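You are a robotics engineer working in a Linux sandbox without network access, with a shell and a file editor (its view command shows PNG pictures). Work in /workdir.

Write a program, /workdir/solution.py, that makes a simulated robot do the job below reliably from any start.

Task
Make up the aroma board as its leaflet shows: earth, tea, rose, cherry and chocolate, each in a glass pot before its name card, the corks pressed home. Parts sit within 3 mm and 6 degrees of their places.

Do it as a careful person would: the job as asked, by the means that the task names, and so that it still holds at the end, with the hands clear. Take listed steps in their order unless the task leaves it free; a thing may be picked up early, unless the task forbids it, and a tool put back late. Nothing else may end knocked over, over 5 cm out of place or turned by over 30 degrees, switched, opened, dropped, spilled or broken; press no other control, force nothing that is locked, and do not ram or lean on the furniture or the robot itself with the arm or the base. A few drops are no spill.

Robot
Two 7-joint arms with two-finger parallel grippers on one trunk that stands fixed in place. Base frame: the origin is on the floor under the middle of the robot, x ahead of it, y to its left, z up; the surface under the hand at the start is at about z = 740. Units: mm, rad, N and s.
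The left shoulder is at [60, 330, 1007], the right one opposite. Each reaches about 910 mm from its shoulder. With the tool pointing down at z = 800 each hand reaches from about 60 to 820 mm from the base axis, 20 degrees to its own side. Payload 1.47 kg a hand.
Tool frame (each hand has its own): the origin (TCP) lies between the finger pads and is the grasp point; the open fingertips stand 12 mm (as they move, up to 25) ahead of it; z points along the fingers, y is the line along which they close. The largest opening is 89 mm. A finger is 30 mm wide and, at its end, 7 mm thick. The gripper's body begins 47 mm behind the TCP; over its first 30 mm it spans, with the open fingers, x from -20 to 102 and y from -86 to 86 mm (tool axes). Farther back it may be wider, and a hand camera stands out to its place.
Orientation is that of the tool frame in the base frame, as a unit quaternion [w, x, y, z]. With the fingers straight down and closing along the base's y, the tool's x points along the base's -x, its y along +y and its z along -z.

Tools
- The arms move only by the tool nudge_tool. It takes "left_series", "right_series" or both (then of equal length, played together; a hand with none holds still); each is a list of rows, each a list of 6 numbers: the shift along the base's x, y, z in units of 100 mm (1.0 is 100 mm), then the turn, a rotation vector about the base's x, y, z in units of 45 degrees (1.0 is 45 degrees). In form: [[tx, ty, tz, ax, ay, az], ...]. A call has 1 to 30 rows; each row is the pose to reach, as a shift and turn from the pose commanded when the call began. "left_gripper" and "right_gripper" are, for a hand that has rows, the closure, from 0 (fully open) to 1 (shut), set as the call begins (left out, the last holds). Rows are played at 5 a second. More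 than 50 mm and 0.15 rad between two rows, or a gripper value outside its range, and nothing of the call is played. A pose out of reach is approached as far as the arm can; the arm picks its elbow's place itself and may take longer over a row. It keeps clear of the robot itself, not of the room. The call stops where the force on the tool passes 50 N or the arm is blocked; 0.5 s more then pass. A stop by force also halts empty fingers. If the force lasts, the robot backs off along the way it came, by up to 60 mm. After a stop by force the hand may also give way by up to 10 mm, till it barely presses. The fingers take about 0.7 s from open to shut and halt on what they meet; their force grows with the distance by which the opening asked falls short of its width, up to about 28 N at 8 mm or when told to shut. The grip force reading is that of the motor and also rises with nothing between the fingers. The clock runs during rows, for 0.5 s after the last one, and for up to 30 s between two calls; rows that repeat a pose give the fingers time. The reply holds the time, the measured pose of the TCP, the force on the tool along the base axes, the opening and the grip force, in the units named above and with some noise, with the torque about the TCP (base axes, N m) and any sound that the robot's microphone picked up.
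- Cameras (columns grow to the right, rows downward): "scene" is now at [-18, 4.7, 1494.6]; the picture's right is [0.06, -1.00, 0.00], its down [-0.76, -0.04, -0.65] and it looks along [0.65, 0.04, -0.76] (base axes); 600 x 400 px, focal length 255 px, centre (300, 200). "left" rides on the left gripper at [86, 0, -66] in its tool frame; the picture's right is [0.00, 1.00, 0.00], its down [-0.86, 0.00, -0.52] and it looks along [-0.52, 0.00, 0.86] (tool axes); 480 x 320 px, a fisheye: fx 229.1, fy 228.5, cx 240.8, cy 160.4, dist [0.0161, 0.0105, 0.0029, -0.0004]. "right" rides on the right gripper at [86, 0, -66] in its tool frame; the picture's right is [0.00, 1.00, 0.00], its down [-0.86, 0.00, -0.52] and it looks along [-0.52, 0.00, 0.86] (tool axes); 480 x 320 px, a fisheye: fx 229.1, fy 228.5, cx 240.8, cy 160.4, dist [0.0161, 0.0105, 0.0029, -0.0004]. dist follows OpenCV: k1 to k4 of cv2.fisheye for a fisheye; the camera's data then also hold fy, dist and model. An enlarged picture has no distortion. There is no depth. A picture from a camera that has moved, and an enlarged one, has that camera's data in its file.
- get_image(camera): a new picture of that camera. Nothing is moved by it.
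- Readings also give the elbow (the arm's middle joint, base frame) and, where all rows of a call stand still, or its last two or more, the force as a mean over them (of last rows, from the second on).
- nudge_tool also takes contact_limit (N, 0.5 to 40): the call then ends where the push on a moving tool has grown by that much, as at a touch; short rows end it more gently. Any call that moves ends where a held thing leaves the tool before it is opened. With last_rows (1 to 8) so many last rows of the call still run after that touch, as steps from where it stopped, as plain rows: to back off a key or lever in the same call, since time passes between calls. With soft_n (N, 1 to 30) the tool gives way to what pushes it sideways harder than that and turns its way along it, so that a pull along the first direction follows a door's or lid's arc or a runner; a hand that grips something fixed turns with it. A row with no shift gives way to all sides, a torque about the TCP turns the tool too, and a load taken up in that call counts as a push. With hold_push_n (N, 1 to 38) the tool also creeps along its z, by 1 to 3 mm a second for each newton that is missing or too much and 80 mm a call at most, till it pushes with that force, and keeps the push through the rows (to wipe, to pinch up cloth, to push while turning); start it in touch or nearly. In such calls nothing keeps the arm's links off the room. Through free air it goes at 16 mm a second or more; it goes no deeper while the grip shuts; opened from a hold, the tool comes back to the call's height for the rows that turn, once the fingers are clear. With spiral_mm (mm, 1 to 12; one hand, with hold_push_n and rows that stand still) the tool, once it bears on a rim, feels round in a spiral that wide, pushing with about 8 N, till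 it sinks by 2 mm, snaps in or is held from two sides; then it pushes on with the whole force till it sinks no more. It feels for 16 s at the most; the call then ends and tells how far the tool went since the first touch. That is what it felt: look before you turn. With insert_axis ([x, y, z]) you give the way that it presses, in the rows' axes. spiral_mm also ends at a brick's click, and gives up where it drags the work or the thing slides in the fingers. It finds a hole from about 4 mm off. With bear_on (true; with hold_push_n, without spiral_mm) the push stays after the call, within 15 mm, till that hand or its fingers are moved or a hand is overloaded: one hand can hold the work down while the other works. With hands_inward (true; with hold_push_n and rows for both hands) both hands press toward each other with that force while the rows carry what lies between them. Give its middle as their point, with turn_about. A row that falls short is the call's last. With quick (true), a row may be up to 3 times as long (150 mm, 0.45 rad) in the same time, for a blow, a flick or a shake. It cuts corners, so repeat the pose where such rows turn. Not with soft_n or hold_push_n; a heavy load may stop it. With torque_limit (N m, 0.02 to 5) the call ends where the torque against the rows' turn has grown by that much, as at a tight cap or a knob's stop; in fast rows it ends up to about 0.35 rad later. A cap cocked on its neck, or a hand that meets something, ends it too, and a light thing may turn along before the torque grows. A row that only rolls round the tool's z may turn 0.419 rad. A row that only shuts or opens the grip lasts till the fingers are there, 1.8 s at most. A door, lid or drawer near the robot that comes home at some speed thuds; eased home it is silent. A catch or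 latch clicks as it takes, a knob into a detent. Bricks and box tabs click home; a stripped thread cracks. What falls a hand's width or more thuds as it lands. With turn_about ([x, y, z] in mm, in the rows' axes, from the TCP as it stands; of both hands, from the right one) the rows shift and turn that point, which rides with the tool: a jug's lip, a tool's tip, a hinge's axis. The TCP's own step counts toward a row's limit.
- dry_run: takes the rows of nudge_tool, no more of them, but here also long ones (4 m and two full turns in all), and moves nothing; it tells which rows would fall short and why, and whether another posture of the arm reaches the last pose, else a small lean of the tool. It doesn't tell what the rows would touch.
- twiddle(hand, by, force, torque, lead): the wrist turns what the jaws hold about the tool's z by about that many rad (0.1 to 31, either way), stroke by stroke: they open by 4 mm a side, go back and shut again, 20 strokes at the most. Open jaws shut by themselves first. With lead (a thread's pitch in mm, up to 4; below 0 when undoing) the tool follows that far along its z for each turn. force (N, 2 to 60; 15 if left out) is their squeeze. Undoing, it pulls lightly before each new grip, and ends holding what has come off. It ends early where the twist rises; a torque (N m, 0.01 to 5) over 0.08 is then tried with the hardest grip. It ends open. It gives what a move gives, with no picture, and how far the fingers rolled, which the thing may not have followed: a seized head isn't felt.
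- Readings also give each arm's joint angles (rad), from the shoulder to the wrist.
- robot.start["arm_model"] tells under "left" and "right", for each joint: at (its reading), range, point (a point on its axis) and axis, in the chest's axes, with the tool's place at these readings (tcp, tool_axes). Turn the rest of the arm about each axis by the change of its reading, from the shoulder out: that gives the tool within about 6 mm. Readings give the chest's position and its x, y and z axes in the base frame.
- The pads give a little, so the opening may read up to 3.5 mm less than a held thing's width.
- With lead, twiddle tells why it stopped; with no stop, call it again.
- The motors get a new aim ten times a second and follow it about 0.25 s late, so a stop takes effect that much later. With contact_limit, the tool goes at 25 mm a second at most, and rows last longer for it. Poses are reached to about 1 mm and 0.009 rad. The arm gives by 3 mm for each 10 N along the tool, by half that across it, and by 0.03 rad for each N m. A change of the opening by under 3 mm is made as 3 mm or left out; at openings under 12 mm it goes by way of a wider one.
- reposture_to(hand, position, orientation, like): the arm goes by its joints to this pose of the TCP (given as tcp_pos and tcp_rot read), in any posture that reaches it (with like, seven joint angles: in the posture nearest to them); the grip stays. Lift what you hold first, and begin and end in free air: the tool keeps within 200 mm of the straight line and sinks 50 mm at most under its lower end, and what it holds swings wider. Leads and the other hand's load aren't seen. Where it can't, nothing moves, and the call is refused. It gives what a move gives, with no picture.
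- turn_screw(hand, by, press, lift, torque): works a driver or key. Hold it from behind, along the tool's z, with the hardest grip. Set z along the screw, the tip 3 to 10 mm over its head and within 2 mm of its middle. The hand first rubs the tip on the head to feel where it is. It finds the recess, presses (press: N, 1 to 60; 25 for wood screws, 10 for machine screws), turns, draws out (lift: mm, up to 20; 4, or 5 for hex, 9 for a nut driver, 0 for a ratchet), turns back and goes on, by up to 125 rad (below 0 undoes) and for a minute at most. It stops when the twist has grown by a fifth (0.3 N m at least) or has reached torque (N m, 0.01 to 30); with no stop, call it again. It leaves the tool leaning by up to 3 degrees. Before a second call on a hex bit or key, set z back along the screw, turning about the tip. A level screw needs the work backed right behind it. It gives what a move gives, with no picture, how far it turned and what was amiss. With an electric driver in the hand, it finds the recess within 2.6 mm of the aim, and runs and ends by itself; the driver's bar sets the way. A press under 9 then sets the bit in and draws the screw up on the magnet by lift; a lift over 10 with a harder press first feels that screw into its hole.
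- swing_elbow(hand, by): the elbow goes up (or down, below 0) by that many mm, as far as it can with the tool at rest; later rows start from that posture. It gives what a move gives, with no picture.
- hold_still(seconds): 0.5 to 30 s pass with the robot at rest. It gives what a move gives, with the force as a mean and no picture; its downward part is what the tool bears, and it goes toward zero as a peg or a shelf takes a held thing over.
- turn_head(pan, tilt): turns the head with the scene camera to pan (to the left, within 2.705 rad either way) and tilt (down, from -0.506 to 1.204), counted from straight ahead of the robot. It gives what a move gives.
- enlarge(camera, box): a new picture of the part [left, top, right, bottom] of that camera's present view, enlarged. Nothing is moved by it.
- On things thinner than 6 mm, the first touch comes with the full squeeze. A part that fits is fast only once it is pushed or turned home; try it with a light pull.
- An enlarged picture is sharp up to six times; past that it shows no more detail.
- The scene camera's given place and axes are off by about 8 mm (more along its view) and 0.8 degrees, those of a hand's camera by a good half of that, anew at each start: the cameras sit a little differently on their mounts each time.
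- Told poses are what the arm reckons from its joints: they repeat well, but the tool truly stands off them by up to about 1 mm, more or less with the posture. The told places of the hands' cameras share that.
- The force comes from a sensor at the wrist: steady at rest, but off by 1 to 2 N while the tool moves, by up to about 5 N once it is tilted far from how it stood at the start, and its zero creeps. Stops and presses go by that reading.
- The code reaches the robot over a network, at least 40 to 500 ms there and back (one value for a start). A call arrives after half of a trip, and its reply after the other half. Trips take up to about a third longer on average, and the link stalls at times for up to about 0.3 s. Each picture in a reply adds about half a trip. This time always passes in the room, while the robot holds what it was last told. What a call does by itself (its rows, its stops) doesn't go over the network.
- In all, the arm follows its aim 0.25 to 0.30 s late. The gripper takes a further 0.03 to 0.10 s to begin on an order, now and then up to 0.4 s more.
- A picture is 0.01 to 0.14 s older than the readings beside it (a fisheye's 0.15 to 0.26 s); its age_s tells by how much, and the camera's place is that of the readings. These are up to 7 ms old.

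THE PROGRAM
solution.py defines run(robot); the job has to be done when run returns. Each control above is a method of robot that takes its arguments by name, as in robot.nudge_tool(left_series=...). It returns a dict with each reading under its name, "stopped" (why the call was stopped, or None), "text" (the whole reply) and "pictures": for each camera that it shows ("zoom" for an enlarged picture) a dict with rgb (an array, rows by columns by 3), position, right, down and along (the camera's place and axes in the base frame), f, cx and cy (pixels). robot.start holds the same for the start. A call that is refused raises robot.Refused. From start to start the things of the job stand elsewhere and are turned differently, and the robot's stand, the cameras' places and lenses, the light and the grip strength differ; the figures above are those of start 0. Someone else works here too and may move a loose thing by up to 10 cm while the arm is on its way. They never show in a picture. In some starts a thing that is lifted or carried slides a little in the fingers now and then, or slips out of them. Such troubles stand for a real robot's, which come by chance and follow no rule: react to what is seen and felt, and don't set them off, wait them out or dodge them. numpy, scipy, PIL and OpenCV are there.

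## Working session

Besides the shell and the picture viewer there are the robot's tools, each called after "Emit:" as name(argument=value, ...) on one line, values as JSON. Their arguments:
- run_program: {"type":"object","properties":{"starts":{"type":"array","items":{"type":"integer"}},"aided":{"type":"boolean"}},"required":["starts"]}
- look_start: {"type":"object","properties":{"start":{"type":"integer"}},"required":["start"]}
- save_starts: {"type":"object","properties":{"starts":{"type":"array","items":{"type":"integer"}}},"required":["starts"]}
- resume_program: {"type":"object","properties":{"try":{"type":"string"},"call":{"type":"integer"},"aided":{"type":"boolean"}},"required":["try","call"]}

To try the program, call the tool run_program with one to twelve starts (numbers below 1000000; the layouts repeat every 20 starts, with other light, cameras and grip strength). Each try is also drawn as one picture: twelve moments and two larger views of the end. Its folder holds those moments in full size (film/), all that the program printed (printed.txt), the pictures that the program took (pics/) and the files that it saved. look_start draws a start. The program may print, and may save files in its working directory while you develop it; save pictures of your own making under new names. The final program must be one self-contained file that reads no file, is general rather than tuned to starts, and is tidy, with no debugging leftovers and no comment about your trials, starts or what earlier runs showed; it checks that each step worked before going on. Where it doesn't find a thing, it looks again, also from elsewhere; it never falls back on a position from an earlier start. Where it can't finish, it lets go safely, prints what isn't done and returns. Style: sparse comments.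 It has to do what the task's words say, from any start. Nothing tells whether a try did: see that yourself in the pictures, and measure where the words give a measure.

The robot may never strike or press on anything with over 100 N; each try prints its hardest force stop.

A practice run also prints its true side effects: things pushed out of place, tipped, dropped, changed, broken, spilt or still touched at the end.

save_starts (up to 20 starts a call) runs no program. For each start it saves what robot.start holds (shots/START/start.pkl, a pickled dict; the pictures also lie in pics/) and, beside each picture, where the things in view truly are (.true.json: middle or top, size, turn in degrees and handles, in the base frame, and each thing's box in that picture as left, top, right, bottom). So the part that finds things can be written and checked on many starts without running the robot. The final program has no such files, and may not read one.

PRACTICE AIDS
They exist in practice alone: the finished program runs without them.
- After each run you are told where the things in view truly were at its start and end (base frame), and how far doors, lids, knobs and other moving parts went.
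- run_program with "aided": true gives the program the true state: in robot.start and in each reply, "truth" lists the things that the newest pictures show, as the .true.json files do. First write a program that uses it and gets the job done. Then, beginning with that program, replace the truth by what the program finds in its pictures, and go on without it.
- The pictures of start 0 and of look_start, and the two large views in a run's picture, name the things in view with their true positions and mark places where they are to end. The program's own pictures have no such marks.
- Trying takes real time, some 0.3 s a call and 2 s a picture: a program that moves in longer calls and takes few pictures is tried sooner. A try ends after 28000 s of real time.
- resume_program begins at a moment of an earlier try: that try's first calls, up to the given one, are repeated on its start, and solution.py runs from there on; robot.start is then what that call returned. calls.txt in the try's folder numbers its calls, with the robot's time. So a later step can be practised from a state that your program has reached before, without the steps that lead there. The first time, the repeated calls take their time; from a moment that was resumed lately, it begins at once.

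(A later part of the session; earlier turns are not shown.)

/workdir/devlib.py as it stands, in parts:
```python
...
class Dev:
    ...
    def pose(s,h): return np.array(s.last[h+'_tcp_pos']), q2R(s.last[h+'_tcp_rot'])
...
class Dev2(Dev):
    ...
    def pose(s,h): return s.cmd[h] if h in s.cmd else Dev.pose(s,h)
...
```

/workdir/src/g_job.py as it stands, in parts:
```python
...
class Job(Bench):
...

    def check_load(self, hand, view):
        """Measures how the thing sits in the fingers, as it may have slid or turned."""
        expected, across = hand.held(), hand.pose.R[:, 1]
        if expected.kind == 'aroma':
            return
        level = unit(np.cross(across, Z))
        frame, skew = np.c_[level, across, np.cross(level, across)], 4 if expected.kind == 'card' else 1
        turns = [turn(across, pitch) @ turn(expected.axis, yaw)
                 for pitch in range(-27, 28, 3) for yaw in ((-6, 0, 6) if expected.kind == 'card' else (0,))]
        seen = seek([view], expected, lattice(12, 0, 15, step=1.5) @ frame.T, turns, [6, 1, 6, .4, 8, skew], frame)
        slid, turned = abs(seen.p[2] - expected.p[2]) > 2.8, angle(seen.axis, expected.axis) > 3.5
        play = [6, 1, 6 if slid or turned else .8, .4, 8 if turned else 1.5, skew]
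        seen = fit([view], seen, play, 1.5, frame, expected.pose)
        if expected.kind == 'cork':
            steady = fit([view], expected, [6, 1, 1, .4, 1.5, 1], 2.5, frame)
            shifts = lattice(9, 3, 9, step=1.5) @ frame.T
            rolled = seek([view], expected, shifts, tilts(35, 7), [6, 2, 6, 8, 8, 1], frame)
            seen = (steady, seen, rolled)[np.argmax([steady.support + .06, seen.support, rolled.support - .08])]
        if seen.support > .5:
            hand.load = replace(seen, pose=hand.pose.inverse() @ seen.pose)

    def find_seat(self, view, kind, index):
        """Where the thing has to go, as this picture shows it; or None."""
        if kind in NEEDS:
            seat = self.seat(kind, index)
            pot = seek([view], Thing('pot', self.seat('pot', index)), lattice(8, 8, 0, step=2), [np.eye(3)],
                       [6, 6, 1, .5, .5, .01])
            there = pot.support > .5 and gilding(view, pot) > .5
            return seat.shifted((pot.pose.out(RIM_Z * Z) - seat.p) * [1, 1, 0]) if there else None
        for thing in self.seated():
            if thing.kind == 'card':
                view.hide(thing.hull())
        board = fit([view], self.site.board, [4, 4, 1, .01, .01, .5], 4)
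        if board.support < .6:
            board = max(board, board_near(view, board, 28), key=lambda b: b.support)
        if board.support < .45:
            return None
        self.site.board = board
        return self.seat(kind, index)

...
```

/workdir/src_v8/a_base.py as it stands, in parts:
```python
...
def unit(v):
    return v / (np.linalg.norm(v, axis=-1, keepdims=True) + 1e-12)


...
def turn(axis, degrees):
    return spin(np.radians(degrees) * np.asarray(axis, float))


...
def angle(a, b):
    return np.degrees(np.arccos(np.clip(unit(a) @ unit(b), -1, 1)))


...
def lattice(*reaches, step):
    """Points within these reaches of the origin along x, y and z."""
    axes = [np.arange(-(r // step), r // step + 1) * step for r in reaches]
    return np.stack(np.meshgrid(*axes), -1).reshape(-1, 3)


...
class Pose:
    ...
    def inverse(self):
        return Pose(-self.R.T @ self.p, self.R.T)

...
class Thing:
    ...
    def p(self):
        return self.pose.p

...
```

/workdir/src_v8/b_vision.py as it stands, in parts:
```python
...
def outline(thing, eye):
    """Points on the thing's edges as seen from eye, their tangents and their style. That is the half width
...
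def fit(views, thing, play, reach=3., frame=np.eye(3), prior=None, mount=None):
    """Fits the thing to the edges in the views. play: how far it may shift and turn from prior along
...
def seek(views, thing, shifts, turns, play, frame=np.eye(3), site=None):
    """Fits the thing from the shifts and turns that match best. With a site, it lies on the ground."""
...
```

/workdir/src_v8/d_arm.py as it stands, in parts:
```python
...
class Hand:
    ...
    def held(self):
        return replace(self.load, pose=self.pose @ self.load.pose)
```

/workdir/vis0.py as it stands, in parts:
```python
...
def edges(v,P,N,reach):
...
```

```bash
cd /workdir && python - <<'E'
def sub(f,a,b):
    s=open(f).read(); assert s.count(a)==1,(f,a,s.count(a)); open(f,'w').write(s.replace(a,b))
g='src/g_job.py'
s=open(g).read()
a=s.index("    def check_load"); b=s.index("    def find_seat")
s=s[:a]+'''    def check_load(self, hand, view):
        """Measures how the thing sits in the fingers, as it may have slid or turned."""
        expected, across = hand.held(), hand.pose.R[:, 1]
        if expected.kind != 'aroma':
            level = unit(np.cross(across, Z))
            frame = np.c_[level, across, np.cross(level, across)]
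            seen = (cork_in_fingers if expected.kind == 'cork' else in_fingers)(view, expected, frame)
            if seen.support > .5:
                hand.load = replace(seen, pose=hand.pose.inverse() @ seen.pose)

'''+s[b:]
open(g,'w').write(s)
open('src/c_find.py','a').write('''

def in_fingers(view, expected, frame):
    """A held card or pot, sought in the plane between the pads, which is frame's x and z."""
    card = expected.kind == 'card'
    turns = [turn(frame[:, 1], pitch) @ turn(expected.axis, yaw)
             for pitch in range(-27, 28, 3) for yaw in ((-6, 0, 6) if card else (0,))]
    skew = 4 if card else 1
    seen = seek([view], expected, lattice(12, 0, 15, step=1.5) @ frame.T, turns, [6, 1, 6, .4, 8, skew], frame)
    slid, turned = abs(seen.p[2] - expected.p[2]) > 2.8, angle(seen.axis, expected.axis) > 3.5
    play = [6, 1, 6 if slid or turned else .8, .4, 8 if turned else 1.5, skew]
    return fit([view], seen, play, 1.5, frame, expected.pose)


def cork_in_fingers(view, expected, frame):
    """A held cork, which may also have rolled. Several poses share a silhouette, so the one wins
    that explains the most edges."""
    def evidence(cork):
        return len(outline(cork, view.eye)[0]) * (cork.support - .35)
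    steady = fit([view], expected, [6, 1, 1, .4, 1.5, 1], 2.5, frame)
    shifts = lattice(10.5, 3, 12, step=1.5) @ frame.T
    moved = [seek([view], expected, shifts, [turn(frame[:, 0], roll) @ turn(frame[:, 1], pitch)],
                  [6, 2, 6, 6 if roll else .4, 6, 1], frame) for pitch in range(-24, 25, 8) for roll in (0, -18, 18)]
    best = max(moved, key=lambda cork: evidence(cork) - angle(cork.axis, expected.axis) / 8)
    return best if evidence(best) > evidence(steady) + 4 else steady
''')
E
time python z6.py
```

```text
014_start10 592 1mm 0d s0.85 | 2mm 1d s0.84 | 2mm 1d s0.82 | 2mm 1d s0.82 | 2mm 1d s0.85 | 1mm 22d s0.83
014_start11 762 2mm 7d s0.88 | 2mm 7d s0.90 | 3mm 12d s0.88 | 1mm 12d s0.81 | 2mm 6d s0.88 | 2mm 18d s0.88
014_start17 899 4mm 1d s0.86 | 4mm 1d s0.86 | 4mm 1d s0.86 | 4mm 1d s0.86 | 4mm 1d s0.85 | 4mm 1d s0.85
014_start2 670 0mm 0d s0.77 | 1mm 1d s0.79 | 0mm 0d s0.79 | 0mm 0d s0.79 | 1mm 1d s0.79 | 2mm 22d s0.79
014_start6 510 0mm 1d s0.75 | 0mm 1d s0.75 | 1mm 2d s0.74 | 1mm 2d s0.75 | 1mm 2d s0.74 | 3mm 20d s0.74
014_start6 550 1mm 0d s0.84 | 2mm 1d s0.82 | 2mm 1d s0.82 | 2mm 6d s0.79 | 2mm 1d s0.83 | 2mm 1d s0.84
015_start14 639 1mm 1d s0.81 | 1mm 1d s0.83 | 1mm 1d s0.83 | 1mm 1d s0.83 | 1mm 1d s0.81 | 3mm 21d s0.80
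015_start17 707 3mm 0d s0.79 | 3mm 1d s0.83 | 4mm 0d s0.80 | 3mm 1d s0.81 | 3mm 1d s0.83 | 3mm 1d s0.83
017_start8 868 1mm 0d s0.75 | 2mm 16d s0.81 | 0mm 12d s0.81 | 1mm 12d s0.83 | 1mm 18d s0.64 | 1mm 9d s0.83
58 [3 4 4 4 4 8]
real	1m41.764s
user	3m20.077s
sys	0m0.349s
```

```bash
cd /workdir && ls && wc -l src/*.py && cat build.py && ls runs | tail -20
```

```text
ar.py
build.py
cal25.pkl
cands.pkl
devlib.py
devwrap.py
dropper.py
ds.pkl
ds.py
end018.png
end019a.png
end019b.png
endv.py
ev.py
ev2.py
explore1.py
explore2.py
explore3.py
explore4.py
explore5.py
explore6.py
fing.py
fit0.py
fit1.py
k1.py
kin.py
kin0.py
lg.py
log.txt
mounts.pkl
o1.txt
o2.txt
off.py
pics
rim.pkl
runs
s25.png
sheet.py
shots
show1.py
solution.py
solution_v7_final.py
src
src_v1
src_v2
src_v3
src_v4
src_v5
src_v6
src_v7
src_v8
start0
summ.py
summ2.py
t1.py
t10.out
t10.py
t2.py
t3.py
t4.py
t5.py
t6.py
t7.py
t8.py
t9.py
tl.py
tr.py
tr2.py
u1.py
u10.py
u11.py
u12.py
u13.py
u14.py
u15.py
u2.py
u3.py
u4.py
u5.py
u6.py
u7.py
u8.py
u9.py
v
vis0.py
w1.py
w2.py
w3.py
w4.py
w5.py
w6.py
w7.py
w8.py
x1.py
x10.py
x2.py
x3.py
x4.py
x5.py
x6.py
x7.py
x8.py
x9.py
y1.py
y1_card.txt
y1_pot.txt
y2.py
y3.py
y4.py
y5.py
y6.py
y7.py
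y8.py
z1.py
z2.png
z2.py
z3.py
z4.py
z5.py
z6.py
z7.py
  146 src/a_base.py
  273 src/b_vision.py
  347 src/c_find.py
  215 src/d_arm.py
  265 src/e_plan.py
  213 src/f_job.py
  443 src/g_job.py
 1902 total
import glob,sys
s=''.join(open(f).read() for f in sorted(glob.glob('/workdir/src/*.py')))
if 'final' not in sys.argv:
    s+=open('/workdir/devwrap.py').read()
    for a in sys.argv[1:]: s+=open(a).read()
open('/workdir/solution.py','w').write(s); compile(s,'solution.py','exec'); print(len(s.splitlines()),'lines')
015_start17
015_start4
016_start0
016_start13
016_start7
016_start9
017_start1
017_start8
018_start20
018_start21
018_start22
018_start23
019_start24
019_start25
019_start26
019_start27
019_start28
019_start29
019_start30
019_start37
```

```bash
cd /workdir && cat src/a_base.py src/b_vision.py
```

```text
"""Makes up the aroma board: cards, pots, aromas, corks. Units: mm, N, degrees."""
from contextlib import contextmanager, suppress
from dataclasses import dataclass, replace
from functools import lru_cache, partial
from itertools import islice

import cv2
import numpy as np
from scipy.ndimage import maximum_filter, median_filter
from scipy.optimize import linear_sum_assignment
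from scipy.spatial.transform import Rotation

NAMES = ('earth', 'tea', 'rose', 'cherry', 'chocolate')  # left to right, as on the leaflet
X, Y, Z = np.eye(3)

# The kit. The board's frame lies on its top, in the middle of the middle recess.
TABLE_Z, MAT_THICKNESS, BOARD_THICKNESS = 740., 10., 27.5
MAT_HALF = np.array([165., 385.])
PITCH, RECESS_RADIUS, SEAT_DEPTH = 72., 24.4, 16.
SLOT_X, SLOT_LENGTH, SLOT_WIDTH = 55., 51.4, 6.2
BOARD_FRONT, BOARD_BACK, BOARD_END = -35.8, 73.8, 185.
HALF = {'card': np.array([2.5, 25., 40.]), 'pot': np.array([23., 23., 26.]),
        'cork': np.array([23.5, 23.5, 12.]), 'aroma': np.array([12.3, 12.3, 11.5])}
BORDER_INSET, MOUTH_RADIUS, RIM_Z = 1.8, 20.6, 25.5
PLUG_LENGTH, PLUG_RADIUS = 10., 18.


def unit(v):
    return v / (np.linalg.norm(v, axis=-1, keepdims=True) + 1e-12)


def length(v):
    return np.linalg.norm(v, axis=-1)


def spin(rotvec):
    return Rotation.from_rotvec(rotvec).as_matrix()


def turn(axis, degrees):
    return spin(np.radians(degrees) * np.asarray(axis, float))


def rotvec(R):
    return Rotation.from_matrix(R).as_rotvec()


def angle(a, b):
    return np.degrees(np.arccos(np.clip(unit(a) @ unit(b), -1, 1)))


def apart(a, b):
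    """The angle between two poses."""
    return np.degrees(length(rotvec(a.R @ b.R.T)))


def swing(a, b):
    """The smallest rotation that takes direction a to direction b."""
    return turn(unit(np.cross(a, b)), angle(a, b))


def lattice(*reaches, step):
    """Points within these reaches of the origin along x, y and z."""
    axes = [np.arange(-(r // step), r // step + 1) * step for r in reaches]
    return np.stack(np.meshgrid(*axes), -1).reshape(-1, 3)


def shell(low, high, step):
    """Points on the faces of a box."""
    axes = [np.linspace(a, b, int(np.ceil((b - a) / step)) + 1) for a, b in zip(low, high)]
    points = np.stack(np.meshgrid(*axes), -1).reshape(-1, 3)
    return points[((points == low) | (points == high)).any(1)]


def corners(low, high):
    return np.array([[x, y, z] for x in (low[0], high[0]) for y in (low[1], high[1])
                     for z in (low[2], high[2])], float)


@dataclass
class Pose:
    p: np.ndarray
    R: np.ndarray

    def __matmul__(self, other):
        return Pose(self.p + self.R @ other.p, self.R @ other.R)

    def inverse(self):
        return Pose(-self.R.T @ self.p, self.R.T)

    def shifted(self, by):
        return Pose(self.p + by, self.R)

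    def out(self, points):
        return points @ self.R.T + self.p

    def into(self, points):
        return (points - self.p) @ self.R


@dataclass(eq=False)
class Thing:
    kind: str
    pose: Pose
    name: str = ''
    scale: float = 1.
    support: float = 0.
    quality: float = 0.
    likeness: np.ndarray = None
    rim: np.ndarray = None
    sunk: float = 0.  # how much of its foot is hidden in a slot or holder
    close: bool = False  # whether a hand's camera has seen it
    tries: tuple = ()  # the hands that have gone for it in vain

    @property
    def p(self):
        return self.pose.p

    @property
    def axis(self):
        return self.pose.R[:, 2]

    @property
    def half(self):
        return HALF[self.kind] * self.scale

    def hull(self):
        """Points on its surface."""
        if self.kind == 'card':
            return self.pose.out(shell(-self.half, self.half, 10))
        r, _, h = self.half
        foot, neck = (PLUG_RADIUS, PLUG_LENGTH - h) if self.kind == 'cork' else (r, -h / 2)
        rings = [(k * foot, -h) for k in (.25, .5, .75, 1)] + [(r, neck), (r, h / 2), (r, h), (r / 2, h)]
        return self.pose.out(np.vstack([circle(radius, z, 12)[0] for radius, z in rings]))


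def circle(radius, z, count):
    a = np.arange(count) * 2 * np.pi / count
    out = np.c_[np.cos(a), np.sin(a), 0 * a]
    return radius * out + z * Z, np.cross(Z, out)


def segment(a, b, count):
    a, b = np.array(a, float), np.array(b, float)
    t = (np.arange(count)[:, None] + 1) / (count + 1)
    return a + t * (b - a), np.tile(unit(b - a), (count, 1))


# ---------------------------------------------------------------- pictures

class View:
    """An enlarged picture. mount corrects the told camera: shift, turn and focal length."""

    def __init__(self, picture, mount):
        u, _, vt = np.linalg.svd(np.array([picture['right'], picture['down'], picture['along']], float).T)
        self.told = Pose(np.array(picture['position'], float), u @ vt)
        self.told_f = picture['f']
        self.centre = np.array([picture['cx'], picture['cy']]) - .5
        self.rgb = cv2.GaussianBlur(picture['rgb'].astype(np.float32), (0, 0), .8)
        self.blind = np.zeros(self.rgb.shape[:2], np.uint8)
        gx, gy = (cv2.Sobel(np.log(self.rgb + 25), -1, *d, ksize=1) / 2 for d in ((1, 0), (0, 1)))
        self.tensor = np.dstack([(gx * gx - gy * gy).sum(2), (2 * gx * gy).sum(2), (gx * gx + gy * gy).sum(2)])
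        self.noise = max(float(np.sqrt(np.median(self.tensor[..., 2]))), .004)
        self.busy = np.log(cv2.GaussianBlur(self.tensor[..., 2], (0, 0), 2.5) / self.noise ** 2 + 1)
        self.known_directions = {}
        self.correct(mount)

    def correct(self, mount):
        self.pose = self.told @ Pose(mount[:3], spin(mount[3:6]))
        self.eye, self.f = self.pose.p, self.told_f * (1 + mount[6])

    def project(self, points):
        q = self.pose.into(points)
        return q[..., :2] / np.maximum(q[..., 2:], 1) * self.f + self.centre

    def sample(self, image, points, outside=0):
        return lookup(image, self.project(points), outside)

    def sees(self, points):
        return lookup(self.blind, self.project(points), 1, cv2.INTER_NEAREST) == 0

    def hide(self, points):
        pixels = np.clip(self.project(points), -5000, 5000).round().astype(np.int32)
        cv2.fillConvexPoly(self.blind, cv2.convexHull(pixels), 1)
        self.known_directions = {}

    def pixel(self, point):
        """The width of a pixel at that point."""
        return np.mean(self.pose.into(point)[..., 2]) / self.f

    def near(self, point):
        return length(point - self.eye) < 600

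    def directions(self, slack):
        """Per pixel, the doubled angle of the edges within slack pixels, as a vector of length 0 to 1."""
        slack = round(2 * slack) / 2
        if slack not in self.known_directions:
            t = cv2.GaussianBlur(self.tensor * (1 - self.blind[..., None]), (0, 0), max(slack, .8))
            self.known_directions[slack] = t[..., :2] / (t[..., 2:] + 3 * self.noise ** 2)
        return self.known_directions[slack]

    def match(self, directions, centres, points, tangents):
        """How well the edges follow an outline, for each of many places of it."""
        q = (self.pose.into(centres)[:, None] + (points @ self.pose.R)[None]).astype(np.float32)
        t = (tangents @ self.pose.R).astype(np.float32)
        uv = q[..., :2] / np.maximum(q[..., 2:], 1)
        dx, dy = t[:, 0] - uv[..., 0] * t[:, 2], t[:, 1] - uv[..., 1] * t[:, 2]
        d = lookup(directions, uv * self.f + self.centre)
        return ((d[..., 0] * (dy * dy - dx * dx) - d[..., 1] * 2 * dx * dy) / (dx * dx + dy * dy + 1e-6)).mean(1)

    def measure(self, points, tangents, style, reach):
        """Finds the edge next to each point of an outline."""
        normals = unit(np.cross(points - self.eye, tangents))
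        step = self.pixel(points) / 2
        half, inset, shade = style.T[..., None] / [[[step]], [[step]], [[1]]]
        half = np.where(half > 0, np.maximum(half, 2.4), 0)
        reach = np.maximum(np.maximum(reach / step, 3), 1.7 * abs(inset * shade))
        n = int(reach.max())
        m = n + int(max(half.max(), abs(inset).max() + 3)) + 3
        across = points[:, None] + normals[:, None] * (np.arange(-m, m + 1) * step)[None, :, None]
        profile = sum(self.sample(self.rgb, across + tangents[:, None] * k * step) for k in (-4, -2, 0, 2, 4)) / 5
        profile /= profile.mean(1, keepdims=True) + 25
        slope, light = length(profile[:, 2:] - profile[:, :-2]), profile[:, 1:-1].mean(2)
        s, rows = np.meshgrid(np.arange(-n - 1, n + 2.), np.arange(len(points)))

        def at(values, shift):
            return lookup(values, np.dstack([s + m - 1 + shift, rows]))
        sides = [np.maximum(shade * (at(light, inset) - at(light, inset + shift)), 0) for shift in (-4, 4)]
        response = (np.sqrt(at(slope, -half) * at(slope, half)) + 3 * np.sqrt(sides[0] * sides[1])) / self.noise
        before, here, after = response[:, :-2], response[:, 1:-1], response[:, 2:]
        peaks = here * (here >= before) * (here >= after)
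        near = abs(s[:, 1:-1]) / reach
        best = (peaks ** np.where(shade, 2, .5) * np.exp(-near ** 2) * (near <= 1)).argmax(1)
        a, b, c = (v[rows[:, 0], best] for v in (before, peaks, after))
        offsets = (best - n + np.clip((a - c) / np.minimum(2 * (a - 2 * b + c), -1e-6), -.5, .5)) * step
        seen = self.sees(across[:, [m - n, m, m + n]]).all(1)
        return normals, offsets, np.clip(b / 1.5 - .8, 0, 1) * seen, seen


def lookup(image, pixels, outside=0, how=cv2.INTER_LINEAR):
    flat = np.asarray(pixels, np.float32).reshape(-1, 2)
    padded = np.resize(flat, (len(flat) // 512 + 1, 512, 2))
    values = cv2.remap(image, padded, None, how, borderValue=outside)
    return values.reshape(-1, *image.shape[2:])[:len(flat)].reshape(*np.shape(pixels)[:-1], *image.shape[2:])


# ---------------------------------------------------------------- outlines and their fit

def mat_lines(eye):
    a, b, c, d = corners([*-MAT_HALF, 0], [*MAT_HALF, 0])[::2]
    for ends in ((a, b), (b, d), (d, c), (c, a)):
        yield *segment(*ends, 40), 0, 0


def board_lines(eye):
    for k in range(-2, 3):
        points, tangents = circle(RECESS_RADIUS, 0, 24)
        yield points + k * PITCH * Y, tangents, 0, 0
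        a, b = (np.array([SLOT_X, k * PITCH + side * SLOT_LENGTH / 2, 0]) for side in (-1, 1))
        yield *segment(a, b, 8), SLOT_WIDTH / 2 * X, 0
        for end in (a, b):
            yield *segment(end - 2.5 * X, end + 2.5 * X, 2), 0, 0
    for x in (BOARD_FRONT, BOARD_BACK):
        yield *segment([x, -BOARD_END, 0], [x, BOARD_END, 0], 24), 0, 0
    for y in (-BOARD_END, BOARD_END):
        yield *segment([BOARD_FRONT, y, 0], [BOARD_BACK, y, 0], 10), 0, 0


def card_lines(eye):
    t, w, h = HALF['card']
    face = np.copysign(t, eye[0])
    facing = abs(unit(eye - face * X)[0]) > .1
    for side in (-1, 1):
        if facing:
            yield *segment([face, side * w, -h], [face, side * w, h], 20), 0, -side * BORDER_INSET * Y
        if side * eye[1] > w + 15:
            yield *segment([-face, side * w, -h], [-face, side * w, h], 14), 0, 0
        if facing or side * eye[2] > h + 20:
            yield *segment([face, -w, side * h], [face, w, side * h], 10), 0, -side * BORDER_INSET * Z
        if side * eye[2] > h + 20:
            yield *segment([-face, -w, side * h], [-face, w, side * h], 12), 0, 0
            for y in (-w, w):
                yield *segment([-t, y, side * h], [t, y, side * h], 3), 0, 0


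def flanks(eye, radius, low, high, count):
    """The two straight edges of a cylinder."""
    for side in (-1, 1):
        edge = turn(Z, side * np.degrees(np.arccos(radius / length(eye[:2])))) @ unit(eye * [1, 1, 0]) * radius
        yield *segment(edge + low * Z, edge + high * Z, count), 0, 0


def pot_lines(eye):
    """The gilt band, from the mouth to its outer edge; from the side, the glass as well."""
    inner, tangents = circle(MOUTH_RADIUS, RIM_Z, 48)
    outer = circle(MOUTH_RADIUS + 2.55, RIM_Z - .8, 48)[0]
    outer[:, 2] -= 2.9 * (((eye - outer) * outer)[:, :2].sum(1) > 0)
    shown = length(np.cross(tangents, unit(eye - inner))) > .45
    yield (inner + outer)[shown] / 2, tangents[shown], (outer - inner)[shown] / 2, 0
    if abs(unit(eye)[2]) < .55:
        yield from flanks(eye, HALF['pot'][0], -22, 20, 9)


def cork_lines(eye):
    """The edges are rounded, so they show about a millimetre within the cork's ends."""
    r, _, h = HALF['cork'] - [.2, 0, 1]
    neck = PLUG_LENGTH - h
    for radius, z, outward, count in ((r, h, 1, 48), (r, neck, -1, 48), (PLUG_RADIUS, -h, -1, 36)):
        points, tangents = circle(radius, z, count)
        ray = unit(eye - points)
        shown = (outward * ray[:, 2] > 0) | ((ray * np.cross(tangents, Z)).sum(1) > .12)
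        if z < neck < eye[2]:
            shown &= length((points + ray * (neck - z) / ray[:, 2:])[:, :2]) > r + 1
        yield points[shown], tangents[shown], 0, 0
    if length(eye[:2]) > max(2 * r, .4 * abs(eye[2])):
        yield from flanks(eye, r, neck, h, 4)


def aroma_lines(eye):
    R = swing(Z, eye)
    points, tangents = circle(HALF['aroma'][0], 0, 32)
    yield points @ R.T, tangents @ R.T, 0, 0


LINES = {'mat': mat_lines, 'board': board_lines, 'card': card_lines, 'pot': pot_lines, 'cork': cork_lines,
         'aroma': aroma_lines}


def outline(thing, eye):
    """Points on the thing's edges as seen from eye, their tangents and their style. That is the half width
    of a band, how far a thin printed line lies beside the edge, and whether that is light (1) or dark (-1)."""
    eye, parts = thing.pose.into(eye), []
    ink = {'rose': -1, '': 0}.get(thing.name, 1)
    for points, tangents, band, line in LINES[thing.kind](eye):
        normals = unit(np.cross(points - eye, tangents))
        half, inset = abs((normals * band).sum(1)), (normals * line).sum(1)
        parts.append((points, tangents, np.c_[half, inset, ink * (abs(inset) > .8)]))
    points, tangents, style = (np.concatenate(p) for p in zip(*parts))
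    shown = points[:, 2] > (thing.sunk - thing.half[2] if thing.sunk else -np.inf)
    return thing.pose.out(points[shown] * thing.scale), tangents[shown] @ thing.pose.R.T, style[shown]


def robust_step(J, r, weight, width, prior_J, prior_r):
    step = np.zeros(J.shape[1])
    for scale in (4, 2, 1, 1):
        w = weight / (1 + ((r - J @ step) / (width * scale)) ** 2) ** 2 / width ** 2 / 4
        step = np.linalg.solve(J.T @ (J * w[:, None]) + prior_J.T @ prior_J, J.T @ (w * r) + prior_J.T @ prior_r)
    return step


def fit(views, thing, play, reach=3., frame=np.eye(3), prior=None, mount=None):
    """Fits the thing to the edges in the views. play: how far it may shift and turn from prior along
    frame's axes. The arm's true place varies, so all views but the last may be a little off.
    If mount is given, that correction of the views' camera is fitted too, in place."""
    thing, prior = replace(thing), prior or thing.pose
    lumpy = thing.kind == 'aroma'
    slips = np.zeros((len(views), 3))
    spread = np.r_[play[:3], np.radians(play[3:]), .08 if lumpy else 1e-4,
                   [1e-6] * 7 if mount is None else [8, 8, 12, .015, .015, .015, .003],
                   np.ones(slips.size - 3), [1e-4] * 3]
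    prior_J = np.eye(len(spread))
    prior_J[:3, :3] = prior_J[3:6, 3:6] = frame.T
    prior_J /= spread[:, None]
    for share in (1, .7, .45, .3, .2, .2):
        rows = []
        for i, view in enumerate(views):
            points, tangents, style = outline(thing, view.eye - slips[i])
            width = max(.5 * view.pixel(points), .8 if lumpy else .15)
            arm, ray, R = points - thing.p, points - view.eye, view.pose.R
            normals, offsets, weight, seen = view.measure(points + slips[i], tangents, style,
                                                          max(reach * share, 3 * width))
            J = np.c_[normals, np.cross(arm, normals), (arm * normals).sum(1),
                      -normals @ R, -np.cross(ray, normals) @ R, ((ray @ R) * (normals @ R))[:, :2].sum(1),
                      np.kron(np.eye(len(views))[i], normals)]
            rows.append((J, offsets, weight, seen, np.full(len(J), width), np.full(len(J), i)))
        J, offsets, weight, seen, width, which = (np.concatenate(v) for v in zip(*rows))
        off = np.r_[prior.p - thing.p, rotvec(prior.R @ thing.pose.R.T), 1 - thing.scale,
                    np.zeros(7) if mount is None else -mount, -slips.ravel()]
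        step = robust_step(J, offsets, weight, np.maximum(width, reach * share / 5), prior_J, prior_J @ off)
        thing.pose = Pose(thing.p + step[:3], spin(step[3:6]) @ thing.pose.R)
        thing.scale *= 1 + step[6]
        slips += step[14:].reshape(-1, 3)
        if mount is not None:
            mount += step[7:14]
            for view in views:
                view.correct(mount)
    hits = np.bincount(which, weight * (abs(offsets - J @ step) < 2 * width))
    thing.support = (hits / np.maximum(np.bincount(which, seen), np.minimum(np.bincount(which) / 2, 50))).min()
    return thing


def follows(view, thing):
    """How closely the picture's edges follow the thing's outline, from 0 to 1."""
    points, tangents, _ = outline(thing, view.eye)
    directions = view.directions(max(1, round(.8 / view.pixel(points))))
    return view.match(directions, thing.p[None], points - thing.p, tangents)[0] / max(view.sees(points).mean(), .75)


def seek(views, thing, shifts, turns, play, frame=np.eye(3), site=None):
    """Fits the thing from the shifts and turns that match best. With a site, it lies on the ground."""
    pivot, starts = outline(thing, views[-1].eye)[0].mean(0), []
    for R in turns:
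        turned = replace(thing, pose=Pose(pivot + R @ (thing.p - pivot), R @ thing.pose.R))
        moves = shifts + site.lift(turned.hull() + (shifts * [1, 1, 0])[:, None])[:, None] * Z if site else shifts
        scores = -.003 * length(shifts) - .03 * length(rotvec(R))
        for view in views:
            points, tangents, _ = outline(turned, view.eye)
            directions = view.directions(1 / view.pixel(thing.p))
            scores += view.match(directions, turned.p + moves, points[::2] - turned.p, tangents[::2]) / len(views)
        starts.append((scores.max(), replace(turned, pose=turned.pose.shifted(moves[scores.argmax()]))))
    chosen = []
    for _, start in sorted(starts, key=lambda s: -s[0]):
        if len(chosen) < 3 or len(chosen) < 8 and all(apart(start.pose, other.pose) > 9 for other in chosen):
            chosen.append(start)

    def merit(t):
        astray = .005 * length(t.p - thing.p) + (.05 * max(abs(site.lift(t.hull())) - 2, 0) if site else 0)
        return t.support + np.mean([follows(v, t) for v in views]) - astray
    return max((fit(views, start, play, 2.5, frame) for start in [thing, *chosen]), key=merit)
```

```bash
cd /workdir && cat src/c_find.py
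```

```text
# ---------------------------------------------------------------- finding things

# Colours as log red/green, log blue/green and log brightness, all relative to the mat.
WOOD_TINT, TINT_SPREAD = np.array([.33, -.28, .35]), np.array([.15, .11, .3])
TINTS = {'card': {'earth': [(.46, -.43, -.45), (.42, -.32, .1)], 'tea': [(-.21, -.57, -.55), (-.24, -.43, .05)],
                  'rose': [(.51, .08, .04), (.37, .14, .7)],
                  'cherry': [(1.5, .05, -.55), (1.5, .2, 0), (1.15, .14, .1)],
                  'chocolate': [(.38, -.15, -1.2), (.3, 0, -.5)]},
         'aroma': {'earth': [(.37, -.25, -.08)], 'tea': [(.04, -.46, -.2)], 'rose': [(.82, .2, -.6), (.55, .2, .35)],
                   'cherry': [(1.5, .05, -.45), (1.15, .07, -.2)],
                   'chocolate': [(.4, -.1, -.55), (.44, -.28, -1.15), (.44, -.5, -.65)]}}

# Places on a card's face: its name, its emblem and its blank foot.
PRINT = lattice(0, 8, 0, step=4) + 29 * Z, lattice(0, 9, 0, step=3) + 6 * Z, lattice(0, 12, 6, step=6)[::2] - 19 * Z


def grid(low, high, step):
    x, y = np.meshgrid(np.arange(low[0], high[0], step), np.arange(low[1], high[1], step), indexing='ij')
    return np.dstack([x, y, 0 * x])


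def find_mat(view):
    """The grey-green patch on the wooden table, or None."""
    step, low = 3, np.array([250, -1000])
    points = grid(low, [950, 1000], step) + (TABLE_Z + MAT_THICKNESS) * Z
    seen, rgb = view.sees(points), view.sample(view.rgb, points) + 1
    if not seen.any():
        return None
    redness = rgb[..., 0] / rgb[..., 2]
    r, g, b = np.moveaxis(rgb / np.median(rgb[seen & (redness >= np.median(redness[seen]))], 0), -1, 0)
    mask = (seen & (r < .82 * g) & (r > .5 * g) & (b > 1.12 * g) & (g > .35) & (g < 1)).astype(np.uint8)
    mask = cv2.morphologyEx(cv2.medianBlur(mask, 7), cv2.MORPH_CLOSE, np.ones((9, 9), np.uint8))
    blobs = cv2.findContours(mask, cv2.RETR_EXTERNAL, cv2.CHAIN_APPROX_SIMPLE)[0]
    if not blobs:
        return None
    (y, x), size, tilt = cv2.minAreaRect(max(blobs, key=cv2.contourArea))
    if (abs(np.sort(size) * step / 2 - MAT_HALF) > 30).any():
        return None
    start = Pose(np.r_[low + step * np.array([x, y]), points[0, 0, 2]], turn(Z, (45 - tilt) % 90 - 45))
    return fit([view], Thing('mat', start), [20, 20, 10, .01, .01, 3], 15)


@dataclass
class Site:
    mat: Thing
    board: Thing = None
    holders: tuple = ()

    def beyond_mat(self, points):
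        return (abs(self.mat.pose.into(points)[..., :2]) - MAT_HALF).max(-1)

    def beyond_board(self, points):
        x, y, _ = np.moveaxis(self.board.pose.into(points), -1, 0)
        return np.maximum(np.maximum(BOARD_FRONT - x, x - BOARD_BACK), abs(y) - BOARD_END)

    def ground(self, points, margin=0.):
        """The height of the table, the mat or the board, whichever is highest within that margin."""
        base = self.board.p[2] - BOARD_THICKNESS - MAT_THICKNESS * (self.beyond_mat(points) > margin)
        return np.where(self.beyond_board(points) > margin, base, self.board.p[2])

    def lift(self, hull, doubt=1.5):
        """How far a thing has to go up to lie on the ground, whose steps are in doubt by so much."""
        return (self.ground(hull, -doubt) - hull[..., 2]).max(-1)

    def resting(self, thing, eye):
        """A fallen thing that seems sunk in the ground is nearer to the eye than it seems."""
        up = max(self.lift(thing.hull(), 4), 0) if fallen(thing) else 0
        return replace(thing, pose=thing.pose.shifted((eye - thing.p) / (eye - thing.p)[2] * up))

    def perched(self, thing):
        """Whether it is a cork on top of a pot."""
        return thing.kind == 'cork' and thing.p[2] > self.board.p[2] + 35

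    def on_mat(self, view, step):
        points = self.mat.pose.out(grid(-MAT_HALF, MAT_HALF, step).reshape(-1, 3))
        return points[view.sees(points)]

    def white(self, view):
        """The mat's colour in a view, to take the camera's cast and exposure out of other colours."""
        points = self.on_mat(view, 6)
        rgb = view.sample(view.rgb, points[self.beyond_board(points) > 15]) + 1
        if len(rgb) < 30:
            wood = np.exp([WOOD_TINT[0], 0, WOOD_TINT[1]])
            return np.median(view.rgb[view.blind == 0], 0) / (wood / wood.mean() * np.exp(WOOD_TINT[2]))
        redness = rgb[:, 0] / rgb[:, 1]
        return np.median(rgb[redness <= np.median(redness)], 0)


def find_board(view, site):
    centres = site.on_mat(view, 5) + BOARD_THICKNESS * Z
    if not len(centres):
        return None
    directions, best = view.directions(2.5 / view.pixel(site.mat.p)), (0, None)
    for yaw in np.arange(-24, 25, 2):
        R = site.mat.pose.R @ turn(Z, yaw)
        points, tangents, _ = outline(Thing('board', Pose(np.zeros(3), R)), 1000 * Z)
        scores = view.match(directions, centres, points[::3], tangents[::3])
        if scores.max() > best[0]:
            best = scores.max(), Pose(centres[scores.argmax()], R)
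    board = best[1] and fit([view], Thing('board', best[1]), [20, 20, 8, .01, .01, 5], 6)
    return board if board and board.support > .3 else None


def board_near(view, board, within, play=(8, 8, 2, .01, .01, 3)):
    """The board in a view, sought about where it was."""
    centres = board.p + grid([-within] * 2, [within + 1] * 2, 4).reshape(-1, 3)
    directions, best = view.directions(2 / view.pixel(board.p)), (-1, None)
    for yaw in np.arange(-1, 1.1, 10 / within) * within / 8:
        R = turn(Z, yaw) @ board.pose.R
        points, tangents, _ = outline(Thing('board', Pose(np.zeros(3), R)), 1000 * Z)
        scores = view.match(directions, centres, points[::2], tangents[::2])
        if scores.max() > best[0]:
            best = scores.max(), Pose(centres[scores.argmax()], R)
    return fit([view], replace(board, pose=best[1]), play, 6)


def postures(kind, site, upset):
    """The ways in which such a thing may stand and, after a fall, those in which it may lie."""
    def leaning(tilt, count, roll=0):
        return [turn(Z, yaw) @ turn(Y, tilt) @ turn(Z, roll) for yaw in np.arange(count) * 360 / count]
    if kind == 'pot':
        return [[np.eye(3)] + leaning(20, 8)] + [leaning(90, 30)] * upset
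    if kind == 'cork':
        return [[np.eye(3)] + leaning(20, 8) + leaning(35, 8)] + [leaning(90, 20) + leaning(180, 1)] * upset
    if kind == 'card':
        yaws = range(-90, 90, 10) if upset else range(-30, 31, 10)
        toppled = [R for tilt in (106, 90, 76, 62, 45, 25) for roll in ((-28, 0, 28) if tilt > 70 else (0,))
                   for R in leaning(tilt, 36, roll)]
        return [[site.board.pose.R @ turn(Z, yaw) for yaw in yaws]] + [toppled] * upset
    return [[np.eye(3)]]


def standing(kind, pose, name=''):
    return Thing(kind, pose, name, sunk=SEAT_DEPTH * (kind == 'card' and pose.R[2, 2] > .97))


def fallen(thing):
    return not thing.sunk if thing.kind == 'card' else thing.kind != 'aroma' and thing.axis[2] < .5


def tint(view, points, white):
    r, g, b = np.moveaxis((view.sample(view.rgb, points) + 5) / white, -1, 0)
    return np.log(np.stack([r / g, b / g, (r + g + b) / 3], -1))


def likeness(tints, kind):
    """For each name, how much of the thing has its colour."""
    gaps = [(((tints[..., None, :] - TINTS[kind][name]) / TINT_SPREAD) ** 2).sum(-1).min(-1) for name in NAMES]
    return np.exp(-np.array(gaps) / 2).mean(-1)


def printed(view, card, centres):
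    """How clearly a card shows a name and an emblem over a blank foot, from 0 to 1, for each of its places."""
    face = np.sign((view.eye - centres[0]) @ card.pose.R[:, 0]) * card.half[0] * X
    zones = (centres[:, None] + (zone + face) @ card.pose.R.T for zone in PRINT)
    name, emblem, foot = (view.sample(view.busy, zone) * view.sees(zone) for zone in zones)
    return np.clip(np.minimum(name.mean(1), emblem.mean(1)) - np.median(foot, 1) - 1, 0, 2) / 2


def glassy(view, pot, centres):
    """How much paler a pot's body is than the ground on both sides of it, from 0 to 1, for each of its places."""
    aside = unit(np.cross(pot.axis, view.eye - centres))[:, None]
    spine = centres[:, None] + np.outer([-18, -7, 4, 15], pot.axis)
    blue = [np.median(view.sample(view.rgb, spine + k * aside)[..., 2], 1) + 5 for k in (-29, -15, 0, 15, 29)]
    return np.clip(5 * np.log(np.min(blue[1:4], 0) / np.maximum(blue[0], blue[4])) + .2, 0, 1) * view.sees(spine).all(1)


def near_print(view, points, white):
    """Whether there is something busy amid a card's colour just above these points."""
    middles = points[:, None] + np.outer([3, 13, 23, 33], Z)
    busy = view.sample(view.busy, middles[..., None, :] + circle(5, 0, 5)[0]).mean(-1) > 2.3
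    busy[busy] = likeness(tint(view, middles[busy][:, None] + circle(17, 0, 10)[0], white), 'card').max(0) > .2
    return busy.any(1)


def candidates(view, site, kind, turns, places, step, white):
    """Fits of the outlines that match best on a grid of places."""
    depth = site.mat.pose.into(places)[..., 0]
    inside = view.sees(places + site.mat.p[2] * Z) & (depth < MAT_HALF[0] + 15) & (depth > -MAT_HALF[0] - 190)
    toppled = fallen(standing(kind, Pose(np.zeros(3), turns[0])))
    if toppled and kind == 'card':
        inside &= view.near(places + site.mat.p[2] * Z)
        inside[inside] = near_print(view, places[inside] + site.mat.p[2] * Z, white)
    if not inside.any():
        return []
    spots, middle = places[inside], places[inside].mean(0) + site.mat.p[2] * Z
    directions = view.directions(.4 * step / view.pixel(middle))
    scores, heights = np.zeros((2, len(turns), *inside.shape), np.float32)
    for score, height, R in zip(scores, heights, turns):
        shape = standing(kind, Pose(np.zeros(3), R))
        facing = R[:, 2] * (-1 if R[2, 2] < -.5 else 1)
        eye = 1000 * facing if kind in ('pot', 'cork') and not toppled else view.eye - middle
        points, tangents, _ = outline(shape, eye)
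        hull = shape.pose.out(corners(-shape.half, shape.half)) if kind == 'card' else shape.hull()[::5]
        height[inside] = site.lift(spots[:, None] + hull, 6)
        centres = spots + height[inside][:, None] * Z
        merit = view.match(directions, centres, points[::2], tangents[::2])
        if toppled and kind == 'card':
            merit *= printed(view, shape, centres)
        elif toppled and kind == 'pot':
            merit = .7 * merit + .3 * glassy(view, shape, centres)
        elif kind == 'card':
            merit -= angle(R[:, 0], site.board.pose.R[:, 0]) / 750
        elif kind != 'aroma' and not toppled:
            merit = merit * (abs(unit(view.eye - centres) @ facing) > .3) - .04 * (R[2, 2] < .99)
        score[inside] = merit * (centres[:, 2] + hull[:, 2].min() - site.ground(spots) < 4)
    best, found = scores.max(0), []
    peaks = np.argwhere((best == maximum_filter(best, 2 * int(9 / step) + 1)) & (best > .35))
    for i, j in sorted(peaks, key=lambda ij: -best[tuple(ij)])[:20]:
        k = scores[:, i, j].argmax()
        start = standing(kind, Pose(places[i, j] + heights[k, i, j] * Z, turns[k]))
        lean = .01 if kind == 'aroma' else 2 if start.axis[2] > .99 else 6
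        play = [8, 8, 4 if toppled and kind == 'card' else 1.5, lean, lean, 10]
        found.append(site.resting(fit([view], start, play, step + 1), view.eye))
    return found


def face_of(thing, eye):
    """Points spread over the side of the thing that shows its colour."""
    spots = np.vstack([circle(r, 0, 16)[0] for r in (.25, .45, .62, .78)])
    if thing.kind == 'card':
        return thing.pose.out((spots[:, [2, 0, 1]] + np.sign(thing.pose.into(eye)[0]) * X) * thing.half)
    if thing.kind == 'aroma' or fallen(thing):
        return thing.p + min(thing.half) * spots @ swing(Z, eye - thing.p).T
    return thing.pose.out((spots + np.sign(thing.pose.into(eye)[2]) * Z) * thing.half)


def gilding(view, pot):
    """The share of the rim that is yellower or brighter than what lies on both sides of it."""
    points, tangents, style = outline(pot, view.eye)
    aside = (style[:, 0] + max(.8, 2 * view.pixel(points)))[:, None] * unit(np.cross(points - view.eye, tangents))
    rim, gold = view.sample(view.rgb, points), np.array([[.3, .7, -1], [.2, .8, 0]]).T
    inner, outer = ((rim - view.sample(view.rgb, points + side * aside)) @ gold for side in (-1, 1))
    counted = (style[:, 0] > 0) & view.sees(points)
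    return (np.minimum(inner, outer).max(1) > 4)[counted].sum() / max(counted.sum(), 16)


def judged(view, thing, white):
    """The thing with its quality, from its edges and its colour."""
    tints = tint(view, face_of(thing, view.eye), white)
    _, blue, bright = np.median(tints, 0)
    corky = blue < -.35 and bright > -.1
    quality, facing = follows(view, thing), abs(unit(view.eye - thing.p) @ thing.axis) > .25
    if thing.kind == 'pot':
        gold = gilding(view, thing)
        if fallen(thing):
            quality = (.55 * quality + .3 * gold + .35 * glassy(view, thing, thing.p[None])[0]) * (gold > .1)
        else:
            quality = (.7 * quality + .4 * gold) * (facing and gold >= .3 * view.near(thing.p))
        quality *= not corky
    elif thing.kind == 'cork':
        quality *= corky * (1 if fallen(thing) else 1.1 * facing)
    else:
        thing.likeness = likeness(tints, thing.kind)
        thing.name = NAMES[thing.likeness.argmax()]
        quality *= min(1, .4 + 2 * thing.likeness.max())
    if thing.kind == 'card':
        clear = printed(view, thing, thing.p[None])[0]
        quality *= .8 + .35 * clear if thing.sunk else clear * (1 if -.15 < thing.axis[2] < .65 else .85)
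    return replace(thing, quality=quality)


def covers(view, front, behind):
    """Whether the second thing's place in the picture is already explained by the first."""
    hull = cv2.convexHull(view.project(front.hull()).astype(np.float32))
    spots = [outline(behind, view.eye)[0].mean(0)] + [behind.pose.out(RIM_Z * Z)] * (behind.kind == 'pot')
    inside = max(cv2.pointPolygonTest(hull, view.project(s).tolist(), True) for s in spots) * view.pixel(front.p)
    if front.kind == 'pot' and behind.kind != 'pot' and behind.quality > .7:
        return length(front.p - behind.p) < 25
    return inside > (-8 if behind.kind == 'pot' and (front.kind == 'pot' or fallen(behind)) else -1)


def find_things(view, site, kinds, middle, half, upset):
    """The things of these kinds in a part of the table, the surest first."""
    step = 4 if view.pixel(middle) > .7 else 3
    places, white = grid(middle[:2] - half, middle[:2] + half, step), site.white(view)
    found = [judged(view, thing, white) for kind in kinds for turns in postures(kind, site, kind in upset)
             for thing in candidates(view, site, kind, turns, places, step, white)]
    found += [judged(view, pin_down([view], t, site), white) for t in found
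              if t.kind == 'card' and t.quality > .45 and t.support < .9 and view.near(t.p)]
    for thing in found:
        thing.quality -= .15 * (site.beyond_board(thing.p) < (-3 if thing.kind == 'card' else 8))
    kept = []
    for thing in sorted(found, key=lambda t: -t.quality - .3 * (t.kind == 'card') + .18 * fallen(t)):
        if min(thing.quality, thing.support) > .45 and not any(covers(view, other, thing) for other in kept):
            kept.append(thing)
    return kept


def name_them(things, names):
    """The things that best match these names, one each."""
    if not things:
        return []
    merit = np.array([[t.quality + t.likeness[NAMES.index(n)] for n in names] for t in things])
    pairs = [(things[i], names[j]) for i, j in zip(*linear_sum_assignment(-merit))]
    for thing, name in pairs:
        thing.name = name
    return [thing for thing, name in pairs if thing.likeness[NAMES.index(name)] > .08]


def tilts(most, step):
    """Turns that tip the z axis by up to most degrees, about step apart."""
    return [turn(turn(Z, yaw) @ Y, tilt) for tilt in np.arange(0, most + 1, step)
            for yaw in np.linspace(0, 360, max(1, round(360 * np.sin(np.radians(tilt)) / step)), endpoint=False)]


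def pin_down(views, thing, site):
    """The thing's pose from close views, sought widely about the given one."""
    R, reach = thing.pose.R, lattice(12, 12, 2, step=2)
    if thing.kind == 'aroma':
        return seek(views, thing, reach, [np.eye(3)], [8, 8, 2, .01, .01, .01])
    if thing.sunk:
        turns = [turn(Z, yaw) for yaw in range(-18, 19, 3)]
        return seek(views, thing, lattice(10, 10, 0, step=1), turns, [8, 8, 1, 2, 2, 10])
    turns = [R @ t @ R.T for t in tilts(42, 7)]
    if thing.kind == 'card':
        turns = [turn(Z, yaw) @ R @ turn(Y, a) @ turn(Z, b) @ R.T
                 for yaw in (-6, 0, 6) for a in range(-18, 19, 6) for b in (-24, -12, 0, 12, 24)]
    ground = None if site.perched(thing) else site
    return site.resting(seek(views, thing, reach, turns, [8, 8, 2, 6, 6, 6], site=ground), views[-1].eye)


def in_fingers(view, expected, frame):
    """A held card or pot, sought in the plane between the pads, which is frame's x and z."""
    card = expected.kind == 'card'
    turns = [turn(frame[:, 1], pitch) @ turn(expected.axis, yaw)
             for pitch in range(-27, 28, 3) for yaw in ((-6, 0, 6) if card else (0,))]
    skew = 4 if card else 1
    seen = seek([view], expected, lattice(12, 0, 15, step=1.5) @ frame.T, turns, [6, 1, 6, .4, 8, skew], frame)
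    slid, turned = abs(seen.p[2] - expected.p[2]) > 2.8, angle(seen.axis, expected.axis) > 3.5
    play = [6, 1, 6 if slid or turned else .8, .4, 8 if turned else 1.5, skew]
    return fit([view], seen, play, 1.5, frame, expected.pose)


def cork_in_fingers(view, expected, frame):
    """A held cork, which may also have rolled. Several poses share a silhouette, so the one wins
    that explains the most edges."""
    def evidence(cork):
        return len(outline(cork, view.eye)[0]) * (cork.support - .35)
    steady = fit([view], expected, [6, 1, 1, .4, 1.5, 1], 2.5, frame)
    shifts = lattice(10.5, 3, 12, step=1.5) @ frame.T
    moved = [seek([view], expected, shifts, [turn(frame[:, 0], roll) @ turn(frame[:, 1], pitch)],
                  [6, 2, 6, 6 if roll else .4, 6, 1], frame) for pitch in range(-24, 25, 8) for roll in (0, -18, 18)]
    best = max(moved, key=lambda cork: evidence(cork) - angle(cork.axis, expected.axis) / 8)
    return best if evidence(best) > evidence(steady) + 4 else steady
```

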